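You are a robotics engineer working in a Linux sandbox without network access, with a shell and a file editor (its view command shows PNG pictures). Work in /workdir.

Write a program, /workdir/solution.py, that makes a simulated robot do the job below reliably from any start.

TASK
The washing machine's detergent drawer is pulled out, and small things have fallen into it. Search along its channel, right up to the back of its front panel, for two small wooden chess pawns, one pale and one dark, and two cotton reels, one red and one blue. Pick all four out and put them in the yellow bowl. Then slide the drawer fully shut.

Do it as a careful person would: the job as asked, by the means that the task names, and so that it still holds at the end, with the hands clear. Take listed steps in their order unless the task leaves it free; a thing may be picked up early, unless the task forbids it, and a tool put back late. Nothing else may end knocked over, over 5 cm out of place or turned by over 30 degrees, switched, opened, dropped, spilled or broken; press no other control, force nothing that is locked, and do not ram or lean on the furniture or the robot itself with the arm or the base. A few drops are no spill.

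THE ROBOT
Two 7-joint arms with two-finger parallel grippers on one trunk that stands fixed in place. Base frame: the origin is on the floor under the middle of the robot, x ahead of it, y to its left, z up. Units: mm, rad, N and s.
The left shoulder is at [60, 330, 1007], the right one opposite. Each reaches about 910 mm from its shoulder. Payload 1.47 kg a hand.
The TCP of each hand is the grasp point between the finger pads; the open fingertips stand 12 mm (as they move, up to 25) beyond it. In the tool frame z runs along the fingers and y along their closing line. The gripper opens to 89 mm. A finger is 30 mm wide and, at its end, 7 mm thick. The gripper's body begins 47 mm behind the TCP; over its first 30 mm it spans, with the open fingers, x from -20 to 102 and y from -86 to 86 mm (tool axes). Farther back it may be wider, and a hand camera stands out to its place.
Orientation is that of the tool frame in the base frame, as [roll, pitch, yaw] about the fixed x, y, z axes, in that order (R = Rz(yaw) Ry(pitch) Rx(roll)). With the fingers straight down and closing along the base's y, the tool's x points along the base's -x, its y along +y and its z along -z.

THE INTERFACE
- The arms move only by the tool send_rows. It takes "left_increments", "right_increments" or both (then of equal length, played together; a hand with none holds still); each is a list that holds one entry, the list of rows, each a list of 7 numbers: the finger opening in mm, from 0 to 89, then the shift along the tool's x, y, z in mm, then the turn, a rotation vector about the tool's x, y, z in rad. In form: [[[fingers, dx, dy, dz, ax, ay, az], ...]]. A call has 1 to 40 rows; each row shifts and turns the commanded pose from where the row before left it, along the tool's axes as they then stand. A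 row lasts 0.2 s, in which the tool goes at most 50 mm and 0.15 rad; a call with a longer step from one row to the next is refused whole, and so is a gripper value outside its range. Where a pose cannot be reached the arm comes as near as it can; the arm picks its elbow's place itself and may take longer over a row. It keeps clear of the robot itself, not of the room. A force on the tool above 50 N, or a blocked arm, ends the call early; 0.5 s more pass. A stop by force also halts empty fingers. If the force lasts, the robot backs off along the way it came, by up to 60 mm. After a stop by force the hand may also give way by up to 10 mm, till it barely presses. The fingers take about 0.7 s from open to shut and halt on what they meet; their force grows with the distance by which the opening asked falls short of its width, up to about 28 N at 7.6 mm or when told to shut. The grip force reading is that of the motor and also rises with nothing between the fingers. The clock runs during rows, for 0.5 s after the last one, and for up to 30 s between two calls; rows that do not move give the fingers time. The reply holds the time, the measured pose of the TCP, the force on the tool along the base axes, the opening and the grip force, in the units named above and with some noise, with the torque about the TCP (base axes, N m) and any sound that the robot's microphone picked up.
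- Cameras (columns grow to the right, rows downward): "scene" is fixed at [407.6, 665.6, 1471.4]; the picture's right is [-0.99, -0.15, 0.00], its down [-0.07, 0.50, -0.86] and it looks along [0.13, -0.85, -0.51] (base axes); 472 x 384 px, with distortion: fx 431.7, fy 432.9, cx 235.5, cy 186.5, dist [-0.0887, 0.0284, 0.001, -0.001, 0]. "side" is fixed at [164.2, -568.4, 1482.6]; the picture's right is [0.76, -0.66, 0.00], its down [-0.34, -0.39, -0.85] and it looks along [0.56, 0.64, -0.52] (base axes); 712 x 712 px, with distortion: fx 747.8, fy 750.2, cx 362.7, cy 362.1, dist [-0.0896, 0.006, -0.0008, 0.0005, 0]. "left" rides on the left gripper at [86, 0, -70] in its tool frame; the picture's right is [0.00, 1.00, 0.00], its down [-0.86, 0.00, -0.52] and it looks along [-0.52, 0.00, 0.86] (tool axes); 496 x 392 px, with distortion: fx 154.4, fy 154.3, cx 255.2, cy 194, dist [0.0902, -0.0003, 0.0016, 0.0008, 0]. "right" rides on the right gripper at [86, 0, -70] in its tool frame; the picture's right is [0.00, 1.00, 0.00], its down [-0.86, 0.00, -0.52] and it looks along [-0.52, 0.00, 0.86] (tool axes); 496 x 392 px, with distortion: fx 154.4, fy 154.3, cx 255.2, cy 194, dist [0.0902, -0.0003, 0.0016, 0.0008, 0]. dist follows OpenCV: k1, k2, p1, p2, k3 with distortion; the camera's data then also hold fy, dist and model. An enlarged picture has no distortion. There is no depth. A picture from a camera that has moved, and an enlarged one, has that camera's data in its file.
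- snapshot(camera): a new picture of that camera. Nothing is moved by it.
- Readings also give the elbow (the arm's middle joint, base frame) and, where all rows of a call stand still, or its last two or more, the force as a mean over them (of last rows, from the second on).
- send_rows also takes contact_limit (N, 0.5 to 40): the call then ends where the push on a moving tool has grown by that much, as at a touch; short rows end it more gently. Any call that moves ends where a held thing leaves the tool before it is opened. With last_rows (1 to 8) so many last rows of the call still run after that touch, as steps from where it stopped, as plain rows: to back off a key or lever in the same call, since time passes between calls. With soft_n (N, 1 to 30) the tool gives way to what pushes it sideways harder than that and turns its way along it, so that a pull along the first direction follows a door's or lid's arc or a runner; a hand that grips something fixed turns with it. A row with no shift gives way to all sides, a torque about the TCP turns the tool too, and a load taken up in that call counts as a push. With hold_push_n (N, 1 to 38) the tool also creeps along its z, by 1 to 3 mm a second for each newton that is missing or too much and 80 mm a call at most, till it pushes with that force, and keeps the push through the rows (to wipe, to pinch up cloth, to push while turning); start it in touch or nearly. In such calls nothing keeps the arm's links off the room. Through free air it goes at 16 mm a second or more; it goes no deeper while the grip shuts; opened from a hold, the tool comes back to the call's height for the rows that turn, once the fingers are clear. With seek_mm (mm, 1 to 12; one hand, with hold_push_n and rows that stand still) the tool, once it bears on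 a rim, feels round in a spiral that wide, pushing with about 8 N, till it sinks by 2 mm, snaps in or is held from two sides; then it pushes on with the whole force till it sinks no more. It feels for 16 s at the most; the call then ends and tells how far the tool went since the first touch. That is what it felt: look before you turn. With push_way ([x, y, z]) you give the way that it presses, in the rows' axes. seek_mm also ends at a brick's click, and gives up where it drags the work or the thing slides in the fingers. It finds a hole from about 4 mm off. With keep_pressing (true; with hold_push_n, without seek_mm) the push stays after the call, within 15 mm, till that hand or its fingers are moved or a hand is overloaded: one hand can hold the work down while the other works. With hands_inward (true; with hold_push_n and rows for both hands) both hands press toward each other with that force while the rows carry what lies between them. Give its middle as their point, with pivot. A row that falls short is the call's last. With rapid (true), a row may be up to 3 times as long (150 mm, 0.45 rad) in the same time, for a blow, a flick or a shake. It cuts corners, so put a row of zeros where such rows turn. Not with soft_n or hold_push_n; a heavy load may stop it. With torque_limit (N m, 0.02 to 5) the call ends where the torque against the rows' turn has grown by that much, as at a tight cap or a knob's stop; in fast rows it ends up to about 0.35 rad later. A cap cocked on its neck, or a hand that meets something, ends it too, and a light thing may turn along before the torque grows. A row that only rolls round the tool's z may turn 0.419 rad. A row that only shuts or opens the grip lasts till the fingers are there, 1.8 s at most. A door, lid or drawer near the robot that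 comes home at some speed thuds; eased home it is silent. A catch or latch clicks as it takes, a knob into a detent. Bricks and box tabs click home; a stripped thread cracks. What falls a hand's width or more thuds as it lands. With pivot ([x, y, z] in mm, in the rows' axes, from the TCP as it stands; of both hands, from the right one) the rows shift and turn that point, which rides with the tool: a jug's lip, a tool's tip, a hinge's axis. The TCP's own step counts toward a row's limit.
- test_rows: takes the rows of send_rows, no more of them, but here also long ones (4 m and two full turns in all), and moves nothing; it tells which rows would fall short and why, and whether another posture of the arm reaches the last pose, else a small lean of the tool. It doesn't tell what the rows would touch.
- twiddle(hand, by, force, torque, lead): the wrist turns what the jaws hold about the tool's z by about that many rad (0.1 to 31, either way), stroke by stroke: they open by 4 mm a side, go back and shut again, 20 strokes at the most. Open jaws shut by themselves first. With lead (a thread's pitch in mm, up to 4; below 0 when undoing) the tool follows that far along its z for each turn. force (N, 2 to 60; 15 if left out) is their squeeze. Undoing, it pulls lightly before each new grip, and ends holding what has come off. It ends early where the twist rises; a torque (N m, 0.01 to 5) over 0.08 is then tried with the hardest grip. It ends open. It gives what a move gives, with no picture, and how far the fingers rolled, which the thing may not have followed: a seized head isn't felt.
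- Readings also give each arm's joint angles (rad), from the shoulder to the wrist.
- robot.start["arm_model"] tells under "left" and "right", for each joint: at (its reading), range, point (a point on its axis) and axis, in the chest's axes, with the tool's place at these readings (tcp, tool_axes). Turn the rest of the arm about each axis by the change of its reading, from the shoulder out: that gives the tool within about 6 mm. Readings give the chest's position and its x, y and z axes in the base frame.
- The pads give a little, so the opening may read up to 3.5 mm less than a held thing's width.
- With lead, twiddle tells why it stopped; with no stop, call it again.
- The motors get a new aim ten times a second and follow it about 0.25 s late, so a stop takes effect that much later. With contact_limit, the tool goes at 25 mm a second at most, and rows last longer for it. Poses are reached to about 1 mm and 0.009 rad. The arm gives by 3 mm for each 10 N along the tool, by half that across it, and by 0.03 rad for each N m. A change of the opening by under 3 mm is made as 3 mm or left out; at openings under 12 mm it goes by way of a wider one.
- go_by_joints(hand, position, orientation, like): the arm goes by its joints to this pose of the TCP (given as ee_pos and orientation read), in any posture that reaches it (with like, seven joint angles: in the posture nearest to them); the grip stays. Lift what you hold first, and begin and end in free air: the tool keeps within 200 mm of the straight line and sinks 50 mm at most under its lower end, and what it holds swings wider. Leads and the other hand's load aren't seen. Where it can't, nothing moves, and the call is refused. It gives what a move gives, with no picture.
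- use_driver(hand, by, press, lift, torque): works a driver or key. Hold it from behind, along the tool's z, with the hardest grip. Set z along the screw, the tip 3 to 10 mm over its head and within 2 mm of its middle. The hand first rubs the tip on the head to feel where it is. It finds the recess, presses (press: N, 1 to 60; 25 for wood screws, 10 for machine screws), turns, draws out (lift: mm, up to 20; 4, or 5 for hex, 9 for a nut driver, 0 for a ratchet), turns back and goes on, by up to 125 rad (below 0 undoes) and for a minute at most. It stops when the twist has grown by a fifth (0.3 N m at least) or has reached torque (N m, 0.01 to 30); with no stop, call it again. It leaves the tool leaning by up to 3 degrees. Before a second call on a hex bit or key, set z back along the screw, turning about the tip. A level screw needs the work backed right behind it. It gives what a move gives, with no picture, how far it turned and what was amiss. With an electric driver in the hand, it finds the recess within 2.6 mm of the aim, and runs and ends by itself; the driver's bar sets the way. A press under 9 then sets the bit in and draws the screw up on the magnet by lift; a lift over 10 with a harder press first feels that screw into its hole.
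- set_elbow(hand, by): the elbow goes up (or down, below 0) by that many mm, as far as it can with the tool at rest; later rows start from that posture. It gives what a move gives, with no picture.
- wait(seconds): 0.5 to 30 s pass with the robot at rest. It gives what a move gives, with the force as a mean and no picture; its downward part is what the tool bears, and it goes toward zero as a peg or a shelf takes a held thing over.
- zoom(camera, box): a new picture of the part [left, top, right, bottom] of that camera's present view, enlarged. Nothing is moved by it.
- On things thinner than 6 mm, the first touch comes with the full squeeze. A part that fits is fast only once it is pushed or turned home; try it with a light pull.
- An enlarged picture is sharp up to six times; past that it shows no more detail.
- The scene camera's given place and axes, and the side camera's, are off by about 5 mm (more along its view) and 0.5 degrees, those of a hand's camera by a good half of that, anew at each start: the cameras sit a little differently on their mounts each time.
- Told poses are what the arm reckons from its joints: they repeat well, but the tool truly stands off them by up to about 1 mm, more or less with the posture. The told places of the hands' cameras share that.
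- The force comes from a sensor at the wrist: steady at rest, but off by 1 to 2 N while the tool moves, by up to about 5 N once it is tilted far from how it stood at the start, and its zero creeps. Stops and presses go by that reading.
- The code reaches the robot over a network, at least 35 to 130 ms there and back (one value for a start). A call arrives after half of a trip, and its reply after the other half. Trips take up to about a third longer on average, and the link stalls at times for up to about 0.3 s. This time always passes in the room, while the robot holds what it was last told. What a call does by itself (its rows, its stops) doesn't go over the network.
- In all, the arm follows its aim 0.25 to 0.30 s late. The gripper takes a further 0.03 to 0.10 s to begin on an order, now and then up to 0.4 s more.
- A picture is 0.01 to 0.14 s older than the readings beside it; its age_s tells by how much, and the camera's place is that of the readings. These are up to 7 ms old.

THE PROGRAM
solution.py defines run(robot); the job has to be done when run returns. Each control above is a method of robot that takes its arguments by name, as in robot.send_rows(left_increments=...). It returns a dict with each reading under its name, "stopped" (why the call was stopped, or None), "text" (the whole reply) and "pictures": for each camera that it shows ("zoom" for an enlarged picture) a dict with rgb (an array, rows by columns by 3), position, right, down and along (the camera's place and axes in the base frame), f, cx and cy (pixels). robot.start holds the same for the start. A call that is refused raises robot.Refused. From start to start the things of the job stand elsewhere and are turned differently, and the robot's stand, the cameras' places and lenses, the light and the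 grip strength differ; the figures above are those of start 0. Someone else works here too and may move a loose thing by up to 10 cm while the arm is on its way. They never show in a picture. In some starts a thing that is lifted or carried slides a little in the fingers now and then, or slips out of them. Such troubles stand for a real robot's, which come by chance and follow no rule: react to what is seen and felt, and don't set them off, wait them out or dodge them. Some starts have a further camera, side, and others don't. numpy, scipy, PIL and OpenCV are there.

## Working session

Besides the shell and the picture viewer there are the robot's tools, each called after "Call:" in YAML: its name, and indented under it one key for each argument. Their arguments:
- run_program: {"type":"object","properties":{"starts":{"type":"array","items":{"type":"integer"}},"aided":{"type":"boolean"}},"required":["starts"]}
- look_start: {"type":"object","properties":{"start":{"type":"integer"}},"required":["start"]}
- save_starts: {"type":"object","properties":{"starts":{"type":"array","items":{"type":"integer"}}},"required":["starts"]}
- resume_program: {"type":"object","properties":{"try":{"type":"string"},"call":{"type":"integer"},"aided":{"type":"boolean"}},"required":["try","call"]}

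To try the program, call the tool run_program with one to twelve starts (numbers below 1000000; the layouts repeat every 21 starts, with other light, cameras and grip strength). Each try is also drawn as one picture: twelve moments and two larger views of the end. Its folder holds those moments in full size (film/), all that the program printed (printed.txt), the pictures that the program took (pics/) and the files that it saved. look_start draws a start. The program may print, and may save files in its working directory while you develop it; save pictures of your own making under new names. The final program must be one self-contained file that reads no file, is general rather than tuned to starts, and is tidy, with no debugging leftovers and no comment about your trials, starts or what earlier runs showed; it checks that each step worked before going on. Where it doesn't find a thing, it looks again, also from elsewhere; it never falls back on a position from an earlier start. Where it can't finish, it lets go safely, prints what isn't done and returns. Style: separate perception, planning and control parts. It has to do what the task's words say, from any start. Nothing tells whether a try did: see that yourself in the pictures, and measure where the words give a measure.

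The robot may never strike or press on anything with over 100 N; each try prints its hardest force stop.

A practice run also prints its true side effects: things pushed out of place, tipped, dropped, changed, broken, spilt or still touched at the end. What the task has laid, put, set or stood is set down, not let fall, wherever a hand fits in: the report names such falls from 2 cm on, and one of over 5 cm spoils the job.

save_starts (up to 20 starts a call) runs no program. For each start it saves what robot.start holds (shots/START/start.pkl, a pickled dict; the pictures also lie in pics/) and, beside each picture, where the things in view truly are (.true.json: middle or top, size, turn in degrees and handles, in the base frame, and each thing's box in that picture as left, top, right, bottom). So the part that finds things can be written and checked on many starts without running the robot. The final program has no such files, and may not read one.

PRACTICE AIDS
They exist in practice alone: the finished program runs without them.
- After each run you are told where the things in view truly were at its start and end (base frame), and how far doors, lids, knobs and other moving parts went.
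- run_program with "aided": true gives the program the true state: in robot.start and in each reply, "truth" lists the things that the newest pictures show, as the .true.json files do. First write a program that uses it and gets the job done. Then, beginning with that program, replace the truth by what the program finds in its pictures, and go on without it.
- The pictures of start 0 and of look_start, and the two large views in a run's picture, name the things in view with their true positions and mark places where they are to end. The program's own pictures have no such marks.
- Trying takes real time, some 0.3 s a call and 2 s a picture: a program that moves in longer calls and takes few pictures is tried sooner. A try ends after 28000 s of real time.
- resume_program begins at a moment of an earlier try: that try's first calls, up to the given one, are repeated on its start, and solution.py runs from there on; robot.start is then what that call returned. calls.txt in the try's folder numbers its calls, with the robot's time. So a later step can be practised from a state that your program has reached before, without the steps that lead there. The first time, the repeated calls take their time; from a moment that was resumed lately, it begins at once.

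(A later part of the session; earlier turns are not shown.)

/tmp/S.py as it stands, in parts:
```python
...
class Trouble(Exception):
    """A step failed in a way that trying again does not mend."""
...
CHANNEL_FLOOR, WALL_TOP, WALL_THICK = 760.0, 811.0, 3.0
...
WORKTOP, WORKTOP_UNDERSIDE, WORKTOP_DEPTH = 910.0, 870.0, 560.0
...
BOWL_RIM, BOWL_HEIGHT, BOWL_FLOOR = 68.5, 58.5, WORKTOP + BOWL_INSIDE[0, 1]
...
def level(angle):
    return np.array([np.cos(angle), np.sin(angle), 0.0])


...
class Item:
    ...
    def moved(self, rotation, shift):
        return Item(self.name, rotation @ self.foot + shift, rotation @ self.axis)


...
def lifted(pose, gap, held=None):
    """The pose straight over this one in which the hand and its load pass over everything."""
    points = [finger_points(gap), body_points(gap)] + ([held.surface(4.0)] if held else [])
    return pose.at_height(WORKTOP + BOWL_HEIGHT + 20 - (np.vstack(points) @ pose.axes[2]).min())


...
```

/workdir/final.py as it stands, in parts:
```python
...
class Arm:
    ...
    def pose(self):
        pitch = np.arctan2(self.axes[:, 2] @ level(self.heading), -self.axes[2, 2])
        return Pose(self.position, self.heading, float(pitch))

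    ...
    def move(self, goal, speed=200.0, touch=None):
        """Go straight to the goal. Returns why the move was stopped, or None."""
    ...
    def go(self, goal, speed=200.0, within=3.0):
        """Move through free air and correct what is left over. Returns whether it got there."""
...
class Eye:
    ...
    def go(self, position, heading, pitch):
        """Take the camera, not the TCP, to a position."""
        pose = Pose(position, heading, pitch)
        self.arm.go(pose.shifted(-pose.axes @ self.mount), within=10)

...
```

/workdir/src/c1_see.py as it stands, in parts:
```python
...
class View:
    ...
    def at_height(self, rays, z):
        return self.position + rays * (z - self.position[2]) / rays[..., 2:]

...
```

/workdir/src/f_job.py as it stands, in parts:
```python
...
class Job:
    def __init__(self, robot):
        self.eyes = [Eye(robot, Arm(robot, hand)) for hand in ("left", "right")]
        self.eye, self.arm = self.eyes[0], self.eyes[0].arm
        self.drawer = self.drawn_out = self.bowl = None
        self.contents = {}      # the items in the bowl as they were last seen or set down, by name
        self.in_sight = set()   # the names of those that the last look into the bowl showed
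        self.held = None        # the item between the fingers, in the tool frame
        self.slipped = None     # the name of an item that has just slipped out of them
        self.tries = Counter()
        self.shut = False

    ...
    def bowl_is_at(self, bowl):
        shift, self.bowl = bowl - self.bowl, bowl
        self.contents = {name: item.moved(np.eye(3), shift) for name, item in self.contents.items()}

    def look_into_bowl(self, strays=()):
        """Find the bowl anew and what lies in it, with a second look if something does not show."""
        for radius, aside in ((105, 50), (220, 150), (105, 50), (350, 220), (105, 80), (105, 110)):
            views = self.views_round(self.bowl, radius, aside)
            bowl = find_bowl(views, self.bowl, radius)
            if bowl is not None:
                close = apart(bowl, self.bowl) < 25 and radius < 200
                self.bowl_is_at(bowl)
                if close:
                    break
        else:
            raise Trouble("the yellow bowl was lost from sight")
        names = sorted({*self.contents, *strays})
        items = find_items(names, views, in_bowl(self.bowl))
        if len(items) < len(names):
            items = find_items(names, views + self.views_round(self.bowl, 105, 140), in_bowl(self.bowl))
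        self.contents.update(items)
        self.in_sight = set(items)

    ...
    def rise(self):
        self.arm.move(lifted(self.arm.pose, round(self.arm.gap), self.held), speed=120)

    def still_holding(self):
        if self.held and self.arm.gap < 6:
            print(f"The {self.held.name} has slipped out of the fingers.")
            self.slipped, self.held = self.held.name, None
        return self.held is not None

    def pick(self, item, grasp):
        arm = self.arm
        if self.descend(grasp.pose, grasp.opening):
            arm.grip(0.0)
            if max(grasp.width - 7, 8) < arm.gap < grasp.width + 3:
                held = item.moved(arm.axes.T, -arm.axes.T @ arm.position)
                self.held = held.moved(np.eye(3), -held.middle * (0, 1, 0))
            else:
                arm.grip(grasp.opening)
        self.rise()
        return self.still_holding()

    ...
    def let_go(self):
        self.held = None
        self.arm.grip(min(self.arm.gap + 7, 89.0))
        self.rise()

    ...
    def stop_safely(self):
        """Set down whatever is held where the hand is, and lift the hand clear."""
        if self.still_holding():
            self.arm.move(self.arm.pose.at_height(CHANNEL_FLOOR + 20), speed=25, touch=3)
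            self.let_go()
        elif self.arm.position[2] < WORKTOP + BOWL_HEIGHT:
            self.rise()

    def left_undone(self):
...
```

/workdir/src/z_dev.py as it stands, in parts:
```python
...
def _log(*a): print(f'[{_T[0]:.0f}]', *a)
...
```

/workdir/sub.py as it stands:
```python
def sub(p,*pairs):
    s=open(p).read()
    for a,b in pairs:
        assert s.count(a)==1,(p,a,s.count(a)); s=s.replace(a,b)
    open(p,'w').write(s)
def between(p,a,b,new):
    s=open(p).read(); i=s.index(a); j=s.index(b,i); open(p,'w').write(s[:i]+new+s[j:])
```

View /workdir/pics/m.png

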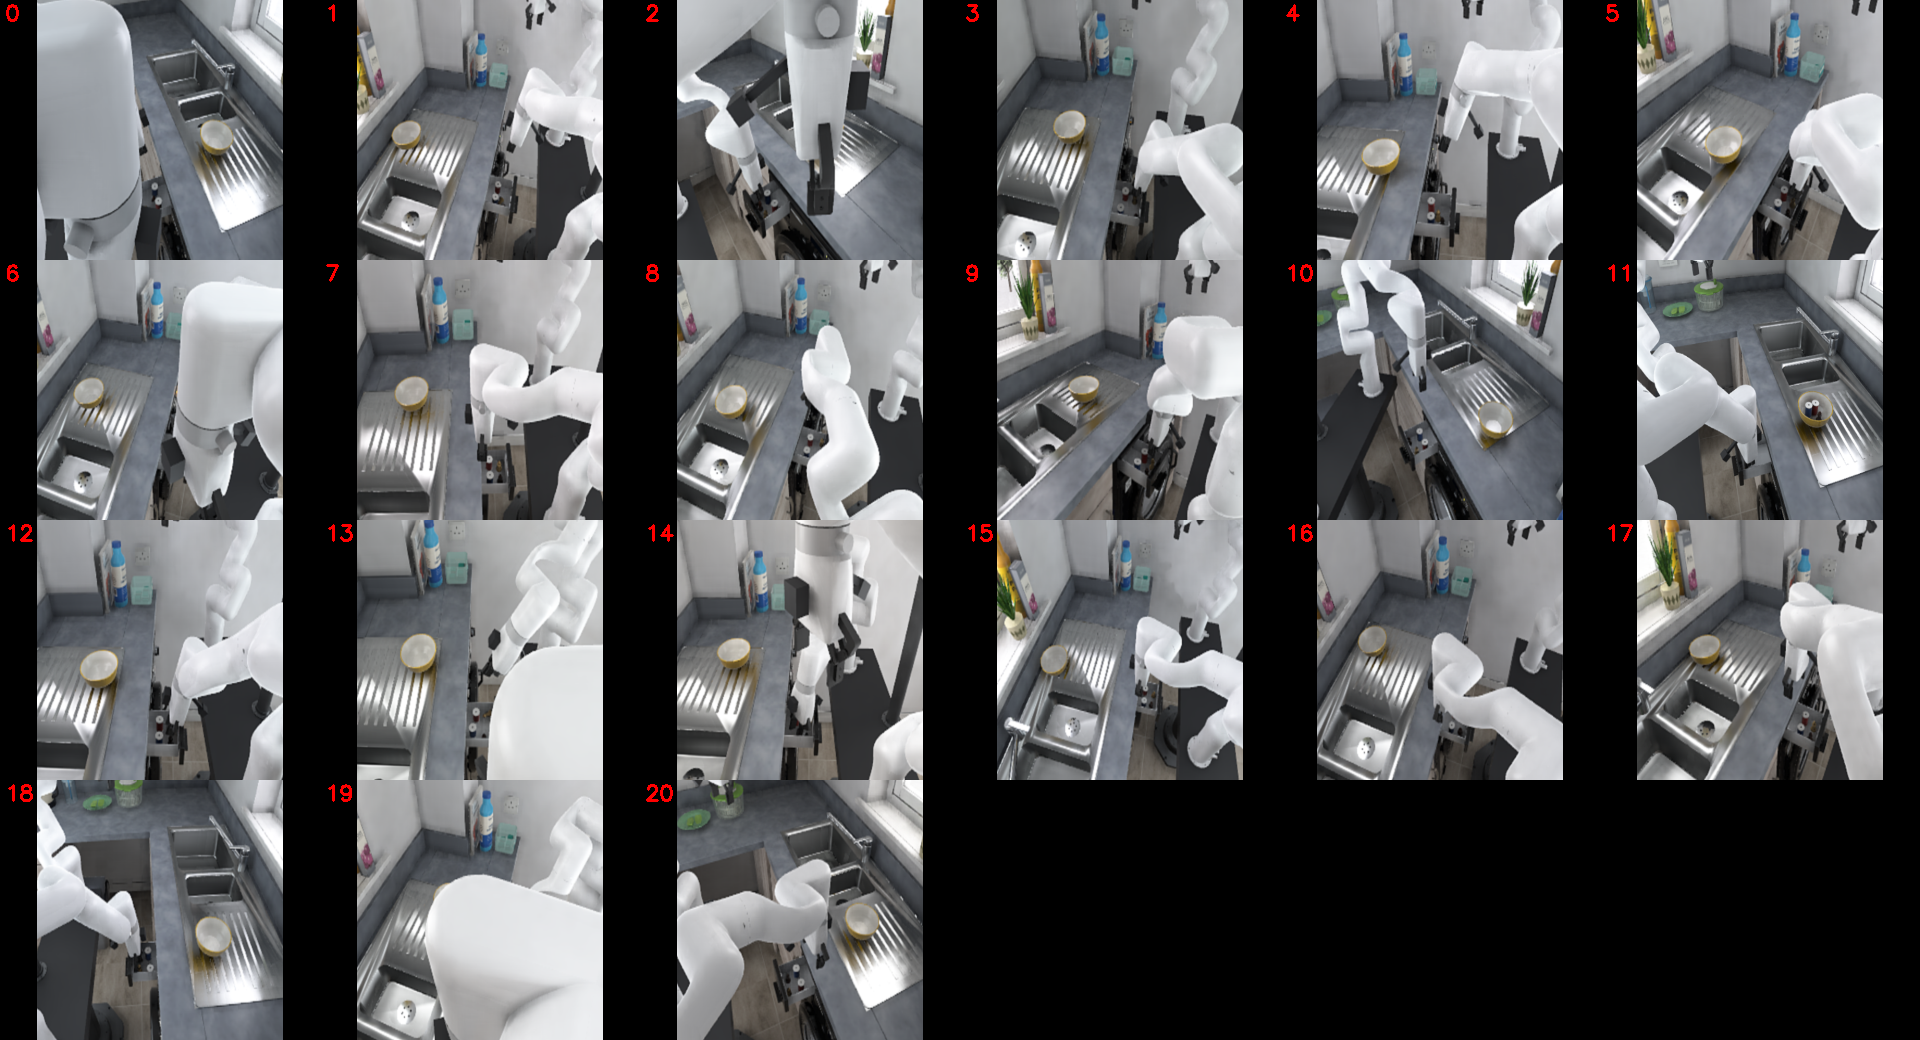

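```bash
cd /workdir && python - <<'E'
from sub import *
sub('src/f_job.py',("((105, 50), (220, 150), (105, 50), (350, 220), (105, 80), (105, 110))","((105, 50), (220, 140), (105, 50), (350, 180), (105, 90), (105, 120))"),
("""        self.slipped = None     # the name""","""        self.taken_at = None    # the pose in which it was gripped
        self.slipped = None     # the name"""),
("has just slipped out of them","has just slipped out of the fingers"),
("""                self.held = held.moved(np.eye(3), -held.middle * (0, 1, 0))
""","""                self.held, self.taken_at = held.moved(np.eye(3), -held.middle * (0, 1, 0)), arm.pose
"""),
('''        """Set down whatever is held where the hand is, and lift the hand clear."""
        if self.still_holding():
            self.arm.move(self.arm.pose.at_height(CHANNEL_FLOOR + 20), speed=25, touch=3)
            self.let_go()
        elif self.arm.position[2] < WORKTOP + BOWL_HEIGHT:
            self.rise()
''','''        """Lift the hand clear, and set whatever it holds back down where it was taken."""
        if self.arm.position[2] < WORKTOP + 2 * BOWL_HEIGHT:
            self.rise()
        if self.still_holding():
            self.arm.go(lifted(self.taken_at, round(self.arm.gap), self.held), speed=100, within=1.5)
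            self.arm.move(self.taken_at, speed=25, touch=3)
            self.let_go()
'''))
E
cat > src/z_fault2.py <<'E'

# ---- injected faults (development only): the bowl is not where it is believed; at last a Trouble ----
_P = [0]; _RNG = [None]
_pick = Job.pick
def _fpick(j, item, grasp):
    if _RNG[0] is None: _RNG[0] = np.random.default_rng(int(abs(j.bowl[0] * 1000)))
    r = _pick(j, item, grasp)
    if not r: return r
    _P[0] += 1; rng = _RNG[0]
    j.bowl_is_at(j.bowl + rng.uniform(60, 100) * level([0, 3.14, 1.57, 4.7, 0.0][min(_P[0], 4)] + rng.uniform(-0.5, 0.5))); _log('  INJECTED BOWL SHIFT')
    return r
Job.pick = _fpick
_sib = Job.set_in_bowl
def _fsib(j, gap):
    if _P[0] == 4: raise Trouble('INJECTED trouble')
    return _sib(j, gap)
Job.set_in_bowl = _fsib
E
./mk.sh z_dev z_fault2; cat mk.sh
```

```text
1377 final.py
#!/bin/bash
cd /workdir; cat src/{a_head,b_shapes,c1_see,c2_items,d_plan,e_control,f_job}.py > final.py
cp final.py solution.py; for x in "$@"; do cat src/$x.py >> solution.py; done
python -c "import ast;ast.parse(open('solution.py').read())" && wc -l final.py
```

Call:
run_program:
  starts: [45,36,28]

```text
start 45: the program ran to its end; ended at 403 s after 254 calls; force stops 0; side effects: none; picture: runs/033_start45/film.png
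truly, at the start (base frame, mm): chess pawn middle [256.0, 81.0, 780.0], turned -92.0 degrees; cereal bowl middle [569.0, -51.0, 940.0], turned 136.0 degrees; chess pawn middle [246.0, 150.0, 780.0], turned -27.0 degrees; cotton reel middle [299.0, 74.0, 784.0], turned -92.0 degrees; cotton reel middle [312.0, 141.0, 784.0], turned 172.0 degrees; detergent drawer middle [256.0, 108.0, 780.0], slid to 130.0 (shut 0.0, open 130.0)
truly, at the end (base frame, mm): chess pawn middle [574.0, -75.0, 937.0], turned -89.0 degrees; cereal bowl middle [569.0, -51.0, 940.0], turned 136.0 degrees; chess pawn middle [257.0, 131.0, 780.0], turned -29.0 degrees; cotton reel middle [583.0, -49.0, 941.0], turned -10.0 degrees; cotton reel middle [559.0, -31.0, 941.0], turned 139.0 degrees; detergent drawer middle [257.0, 108.0, 780.0], slid to 129.7 (shut 0.0, open 130.0); washing machine delay button middle [329.0, -85.0, 752.0], slid to -0.0 (shut 0.0, open 2.0); fabric softener bottle middle [508.0, -498.0, 1045.0], turned -102.0 degrees; laundry capsule middle [370.0, -512.0, 944.0], turned -92.0 degrees; laundry capsule middle [370.0, -512.0, 924.0], turned -92.0 degrees; laundry capsule tub middle [392.0, -538.0, 952.0], turned -92.0 degrees; laundry capsule middle [368.0, -562.0, 944.0], turned -92.0 degrees; washing machine speed button middle [326.0, -150.0, 752.0], slid to -0.0 (shut 0.0, open 2.0); cookery book middle [571.0, -510.0, 1035.0], turned -92.0 degrees; laundry capsule middle [416.0, -514.0, 924.0], turned -92.0 degrees; laundry capsule middle [414.0, -564.0, 924.0], turned -92.0 degrees
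truly, parts that move: detergent drawer slides from 0 (shut) to 130 (open) mm: 130 at the start, 129.7 to 130 on the way, 129.7 at the end; washing machine delay button slides from 0 (shut) to 2 (open) mm: -0 at the start, -0 to -0 on the way, -0 at the end; washing machine speed button slides from 0 (shut) to 2 (open) mm: -0 at the start, -0 to -0 on the way, -0 at the end; washing machine start button slides from 0 (shut) to 2 (open) mm: -0 at the start, -0 to -0 on the way, -0 at the end; washer door turns from 0 (shut) to 125 (open) degrees: 0 at the start, 0 to 0 on the way, 0 at the end; washing machine programme dial turns from 0 (shut) to 315 (open) degrees: 0 at the start, 0 to 0 on the way, 0 at the end
............................................................................................................................................................................................................................................................................................................................................................................................................................................................................................................................................................................................................................................................................................................................................................................................................................................................................................................................................................................................................................................................................................................................................................................................................................................................................................................................................................................................................................................................................................................................................................................................................................................................................................................................................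.......................................................................................................................................................................................................................................................................................................................................................................................................................................................................................................................................................................................................................................................................................................................................................................................................................................................

start 36: the program ran to its end; ended at 364 s after 344 calls; force stops 0; side effects: none; picture: runs/033_start36/film.png
truly, at the start (base frame, mm): chess pawn middle [328.0, 139.0, 780.0], turned 161.0 degrees; cereal bowl middle [874.0, 200.0, 940.0], turned -49.0 degrees; chess pawn middle [337.0, 191.0, 780.0], turned -90.0 degrees; cotton reel middle [380.0, 137.0, 784.0], turned -90.0 degrees; cotton reel middle [379.0, 197.0, 784.0], turned -90.0 degrees; detergent drawer middle [335.0, 169.0, 780.0], slid to 130.0 (shut 0.0, open 130.0); washing machine delay button middle [417.0, -21.0, 752.0], slid to -0.0 (shut 0.0, open 2.0); washing machine speed button middle [417.0, -86.0, 752.0], slid to -0.0 (shut 0.0, open 2.0); washing machine start button middle [417.0, -151.0, 752.0], slid to -0.0 (shut 0.0, open 2.0)
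truly, at the end (base frame, mm): chess pawn middle [876.0, 184.0, 937.0], turned 161.0 degrees; cereal bowl middle [875.0, 200.0, 940.0], turned -49.0 degrees; chess pawn middle [896.0, 182.0, 941.0], turned -107.0 degrees; cotton reel middle [373.0, 142.0, 784.0], turned -91.0 degrees; cotton reel middle [891.0, 214.0, 941.0], turned -138.0 degrees; detergent drawer middle [335.0, 169.0, 780.0], slid to 130.0 (shut 0.0, open 130.0); washing machine delay button middle [417.0, -21.0, 752.0], slid to -0.0 (shut 0.0, open 2.0); washing machine speed button middle [417.0, -86.0, 752.0], slid to -0.0 (shut 0.0, open 2.0); laundry capsule middle [477.0, -446.0, 944.0], turned -90.0 degrees; washing machine start button middle [417.0, -151.0, 752.0], slid to -0.0 (shut 0.0, open 2.0); laundry capsule middle [478.0, -496.0, 944.0], turned -90.0 degrees; laundry capsule tub middle [500.0, -471.0, 952.0], turned -90.0 degrees; fabric softener bottle middle [615.0, -425.0, 1045.0], turned -100.0 degrees; laundry capsule middle [523.0, -446.0, 924.0], turned -90.0 degrees; laundry capsule middle [524.0, -496.0, 924.0], turned -90.0 degrees
truly, parts that move: detergent drawer slides from 0 (shut) to 130 (open) mm: 130 at the start, 130 to 130 on the way, 130 at the end; washing machine delay button slides from 0 (shut) to 2 (open) mm: -0 at the start, -0 to -0 on the way, -0 at the end; washing machine speed button slides from 0 (shut) to 2 (open) mm: -0 at the start, -0 to -0 on the way, -0 at the end; washing machine start button slides from 0 (shut) to 2 (open) mm: -0 at the start, -0 to -0 on the way, -0 at the end; washer door turns from 0 (shut) to 125 (open) degrees: 0 at the start, 0 to 0 on the way, 0 at the end; kitchen tap lever turns from 0 (shut) to 28 (open) degrees: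 -0 at the start, -0 to -0 on the way, -0 at the end; tap spout turns from 0 (shut) to 85 (open) degrees: 0 at the start, 0 to 0 on the way, 0 at the end; washing machine programme dial turns from 0 (shut) to 315 (open) degrees: 0 at the start, 0 to 0 on the way, 0 at the end
...........................................................................................................................................................................................................................................................................................................................................................................................................................................................................................................................................................................................................................................................................................................................................................................................................................................................................................................................................................................................................................................................................................................................................................................................................................................................................................................................................................................................................................................................................................................................................................................................................................................................................................................................................................................................................................................................................................................................................................................................................................................................................................................................................................................................................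........................................................................................................................................................................................................................................................................................................................................................................................

start 28: the program ran to its end; ended at 322 s after 247 calls; force stops 0; side effects: none; picture: runs/033_start28/film.png
truly, at the start (base frame, mm): chess pawn middle [295.0, 151.0, 780.0], turned -85.0 degrees; cereal bowl middle [677.0, 17.0, 940.0], turned 125.0 degrees; chess pawn middle [291.0, 201.0, 780.0], turned -85.0 degrees; cotton reel middle [338.0, 150.0, 784.0], turned -85.0 degrees; cotton reel middle [333.0, 210.0, 784.0], turned -85.0 degrees; detergent drawer middle [291.0, 178.0, 780.0], slid to 130.0 (shut 0.0, open 130.0); washing machine delay button middle [388.0, -4.0, 752.0], slid to -0.0 (shut 0.0, open 2.0); washing machine speed button middle [394.0, -69.0, 752.0], slid to -0.0 (shut 0.0, open 2.0); washing machine start button middle [400.0, -133.0, 752.0], slid to -0.0 (shut 0.0, open 2.0)
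truly, at the end (base frame, mm): chess pawn middle [689.0, -4.0, 939.0], turned -97.0 degrees; cereal bowl middle [677.0, 17.0, 940.0], turned 125.0 degrees; chess pawn middle [661.0, -1.0, 939.0], turned -68.0 degrees; cotton reel middle [335.0, 154.0, 784.0], turned -78.0 degrees; cotton reel middle [697.0, 29.0, 941.0], turned -165.0 degrees; detergent drawer middle [291.0, 178.0, 780.0], slid to 130.0 (shut 0.0, open 130.0); washing machine delay button middle [388.0, -4.0, 752.0], slid to -0.0 (shut 0.0, open 2.0); washing machine speed button middle [394.0, -69.0, 752.0], slid to -0.0 (shut 0.0, open 2.0); laundry capsule middle [485.0, -422.0, 944.0], turned -85.0 degrees; washing machine start button middle [400.0, -133.0, 752.0], slid to -0.0 (shut 0.0, open 2.0); laundry capsule middle [489.0, -472.0, 944.0], turned -85.0 degrees; laundry capsule middle [485.0, -422.0, 924.0], turned -85.0 degrees; laundry capsule tub middle [510.0, -445.0, 952.0], turned -85.0 degrees; fabric softener bottle middle [620.0, -389.0, 1045.0], turned -95.0 degrees; laundry capsule middle [531.0, -418.0, 924.0], turned -85.0 degrees; laundry capsule middle [535.0, -467.0, 924.0], turned -85.0 degrees
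truly, parts that move: detergent drawer slides from 0 (shut) to 130 (open) mm: 130 at the start, 130 to 130 on the way, 130 at the end; washing machine delay button slides from 0 (shut) to 2 (open) mm: -0 at the start, -0 to -0 on the way, -0 at the end; washing machine speed button slides from 0 (shut) to 2 (open) mm: -0 at the start, -0 to -0 on the way, -0 at the end; washing machine start button slides from 0 (shut) to 2 (open) mm: -0 at the start, -0 to -0 on the way, -0 at the end; washer door turns from 0 (shut) to 125 (open) degrees: 0 at the start, 0 to 0 on the way, 0 at the end; washing machine programme dial turns from 0 (shut) to 315 (open) degrees: 0 at the start, 0 to 0 on the way, 0 at the end; kitchen tap lever turns from 0 (shut) to 28 (open) degrees: -0 at the start, -0 to -0 on the way, -0 at the end
...............................................................................................................................................................................................................................................................................................................................................................................................................................................................................................................................................................................................................................................................................................................................................................................................................................................................................................................................................................................................................................................................................................................................................................................................................................................................................................................................................................................................................................................................................................................................................................................................................................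....................................................................................................................................................................................................................................................................................................................................................................................................................................................................................................................................................................................................................................................................................................................................................................................................................................................................................................................................................................
```

```bash
cd /workdir && for s in 45 36 28; do echo == $s; grep -v '^\.\.\.' runs/033_start$s/printed.txt | grep -v channel | cut -c1-130; done
```

```text
== 45
[1] survey 1 [224.0, 106.0, 0.0]
[6] survey 2 [563.0, -52.0, 910.0]
[30]   unwind [1.2, -0.4, -0.3, 2.0, -0.1, 1.5, -1.8] -> [1.0, -0.4, -0.2, 2.0, -0.1, 1.5, -1.8] 
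[35] left drawer [256.8 108.1] -2.3 112.4 cal [ 0.1  3.4 -0.3  0.   1.9 -1.4]
[59] pick pale pawn h0 p15 c4.0 w18.0 b11.1 16.8
[59]   INJECTED BOWL SHIFT
[83] bowl 16 [349, -143, 910]  
[94]   set [358, -169, 940] low 0.4 p0.00 h0.16 16.8 [-0.5  0.1  0.1]
[102] bowl 19 [350, -144, 910] pale[355,-167,937]t0 
[125] pick red reel h-38 p15 c3.0 w30.0 b10.5 29.6
[125]   INJECTED BOWL SHIFT
[148] bowl 28 [349, -144, 910] pale[355,-168,937]t0 
[160]   set [370, -132, 944] low -0.3 p0.00 h0.62 29.2 [-0.3 -0.1  0.8]
[169] bowl 31 [350, -144, 910] pale[355,-167,937]t0 red[362,-140,941]t0 
[201] drag blue reel
[224] pick blue reel h0 p20 c3.0 w30.0 b15.0 29.2
[224]   INJECTED BOWL SHIFT
[249] bowl 42 [350, -144, 910] pale[355,-167,937]t0 red[362,-140,941]t0 
[261]   set [337, -122, 941] low -0.4 p0.31 h-0.74 29.2 [0.2 0.  0.8]
[269] bowl 45 [350, -144, 910] pale[355,-167,937]t0 red[363,-141,941]t0 blue[339,-123,941]t0 
[277]   unwind [-0.0, -0.5, 0.6, 2.0, 0.3, 1.5, -2.2] -> [1.0, -0.4, -0.1, 2.0, -0.1, 1.5, -1.8] 
[302] drag dark pawn
[329] drag dark pawn
[350] pick dark pawn h0 p10 c4.0 w18.0 b9.4 17.6
[350]   INJECTED BOWL SHIFT
[376] bowl 58 [350, -144, 910] pale[355,-167,937]t0 red[364,-140,941]t0 blue[339,-123,941]t0 
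[397]   set [32, 28, 787] low -150.3 p0.18 h-0.04 17.2 [-0.1  0.6  0. ]
Stopped, because INJECTED trouble. Not done: the dark pawn is not in the bowl; the drawer is not shut.
== 36
[6]   unwind [-1.2, -0.5, 0.6, 1.7, 0.3, 1.9, 2.5] -> [1.1, -0.4, -0.4, 1.6, -0.2, 2.0, -2.5] 
[8] survey 1 [302.0, 172.0, 0.0]
[12] survey 2 [868.0, 206.0, 910.0]
[36]   unwind [1.0, -0.3, -0.4, 1.9, -0.1, 1.5, -2.0] -> [1.0, -0.3, -0.4, 1.9, -0.1, 1.5, -2.0] 
[40] left drawer [334.5 168.8] 0.2 113.0 cal [-1.6 -0.9  1.9 -1.5 -2.  -1.2]
[64] pick dark pawn h0 p5 c4.0 w18.0 b12.0 16.8
[64]   INJECTED BOWL SHIFT
[92] bowl 16 [569, 32, 910]  
[103]   set [589, 12, 942] low 1.1 p0.70 h-0.26 16.8 [-0.4  0.1  1. ]
[111] bowl 19 [570, 33, 910] dark[589,14,941]t31 
[120]   unwind [-0.0, -0.3, 0.5, 1.9, 0.1, 1.5, -2.2] -> [1.0, -0.3, -0.4, 1.9, -0.1, 1.5, -2.0] 
[142] pick pale pawn h0 p0 c4.0 w18.0 b12.0 16.8
[142]   INJECTED BOWL SHIFT
[170] bowl 28 [569, 32, 910] dark[589,13,941]t30 
[182]   set [554, 21, 941] low 0.1 p0.60 h-0.26 16.8 [-0.2 -0.3  1.2]
[190] bowl 31 [570, 33, 910] dark[589,14,941]t26 pale[572,16,937]t0 
[199]   unwind [0.1, -0.3, 0.4, 1.9, 0.1, 1.5, -2.2] -> [1.0, -0.3, -0.4, 1.9, -0.1, 1.5, -2.0] 
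[220] pick blue reel h38 p15 c3.0 w30.0 b9.0 29.7
[220]   INJECTED BOWL SHIFT
[248] bowl 40 [570, 32, 910] dark[588,14,941]t26 pale[572,16,937]t0 
[264]   set [586, 53, 942] low -2.3 p0.60 h-0.25 29.0 [-0.1 -0.5  0.8]
[272] bowl 43 [570, 33, 910] dark[589,14,941]t26 pale[572,16,937]t0 blue[587,46,941]t0 
[284]   unwind [-0.9, 0.9, 2.2, 1.9, -0.8, 1.8, -1.4] -> [1.0, -0.3, -0.4, 1.9, -0.1, 1.5, -2.0] 
[304] pick red reel h-38 p15 c3.0 w30.0 b10.5 29.7
[304]   INJECTED BOWL SHIFT
[333] bowl 52 [569, 32, 910] dark[587,14,941]t26 pale[571,16,937]t0 blue[586,46,941]t0 
[358]   set [76, -29, 785] low -155.5 p0.26 h-0.65 29.7 [-0.4 -0.1  0.8]
Stopped, because INJECTED trouble. Not done: the red reel is not in the bowl; the drawer is not shut.
== 28
[6]   unwind [-1.3, -0.5, 0.6, 1.7, 0.3, 1.9, 2.5] -> [1.0, -0.4, -0.4, 1.6, -0.2, 2.0, -2.6] 
[8] survey 1 [260.0, 174.0, 0.0]
[12] survey 2 [676.0, 18.0, 910.0]
[37]   unwind [1.0, -0.4, -0.3, 2.1, -0.1, 1.5, -1.9] -> [0.8, -0.4, -0.2, 2.1, -0.1, 1.5, -1.9] 
[41] left drawer [291.  178.7] 5.0 112.7 cal [-1.9  0.8  0.7  0.2  0.4  1.2]
[65] pick pale pawn h0 p5 c4.0 w18.0 b12.9 16.7
[65]   INJECTED BOWL SHIFT
[90] bowl 16 [400, -192, 910]  
[99]   set [409, -219, 941] low 3.0 p0.20 h-0.12 16.7 [ 0.1 -0.2  0.2]
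[107] bowl 19 [400, -192, 910] pale[408,-214,940]t14 
[130] pick dark pawn h0 p5 c4.0 w18.0 b12.0 16.7
[130]   INJECTED BOWL SHIFT
[153] bowl 28 [400, -193, 910] pale[408,-214,941]t14 
[164]   set [380, -212, 940] low 3.0 p0.10 h0.33 16.7 [0.5 0.6 0.4]
[172] bowl 31 [400, -192, 910] pale[409,-214,940]t15 dark[383,-211,937]t0 
[196] pick blue reel h38 p15 c3.0 w30.0 b9.0 29.7
[196]   INJECTED BOWL SHIFT
[220] bowl 40 [400, -192, 910] pale[409,-214,940]t15 dark[383,-210,937]t0 
[232]   set [419, -179, 940] low -2.7 p0.41 h-0.57 29.3 [ 0.4 -0.6  0.9]
[240] bowl 43 [400, -192, 910] pale[409,-215,939]t14 dark[383,-210,937]t0 blue[422,-182,941]t0 
[248]   unwind [-0.1, -0.5, 0.5, 2.0, 0.2, 1.5, -2.2] -> [0.8, -0.4, -0.2, 2.0, -0.1, 1.5, -1.9] 
[270] pick red reel h-38 p15 c3.0 w30.0 b10.5 29.7
[270]   INJECTED BOWL SHIFT
[295] bowl 52 [400, -192, 910] pale[409,-214,939]t14 dark[383,-210,937]t0 blue[422,-182,941]t0 
[317]   set [74, -29, 784] low -157.6 p0.27 h-0.57 29.3 [ 0.1 -0.1  0. ]
Stopped, because INJECTED trouble. Not done: the red reel is not in the bowl; the drawer is not shut.
```

```bash
cd /workdir && ./mk.sh && cmp final.py solution.py && grep -n -i -E "start [0-9]|trial|debug|pickle|open\(|truth|_log|INJECT|earlier" solution.py; awk 'length>120' solution.py | wc -l; python -m pyflakes solution.py 2>&1 | head; md5sum solution.py
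```

```text
1377 final.py
0
python3.13: No module named pyflakes
a8a8e2ad14f5e3f3a1a4747d3e21ee26  solution.py
```

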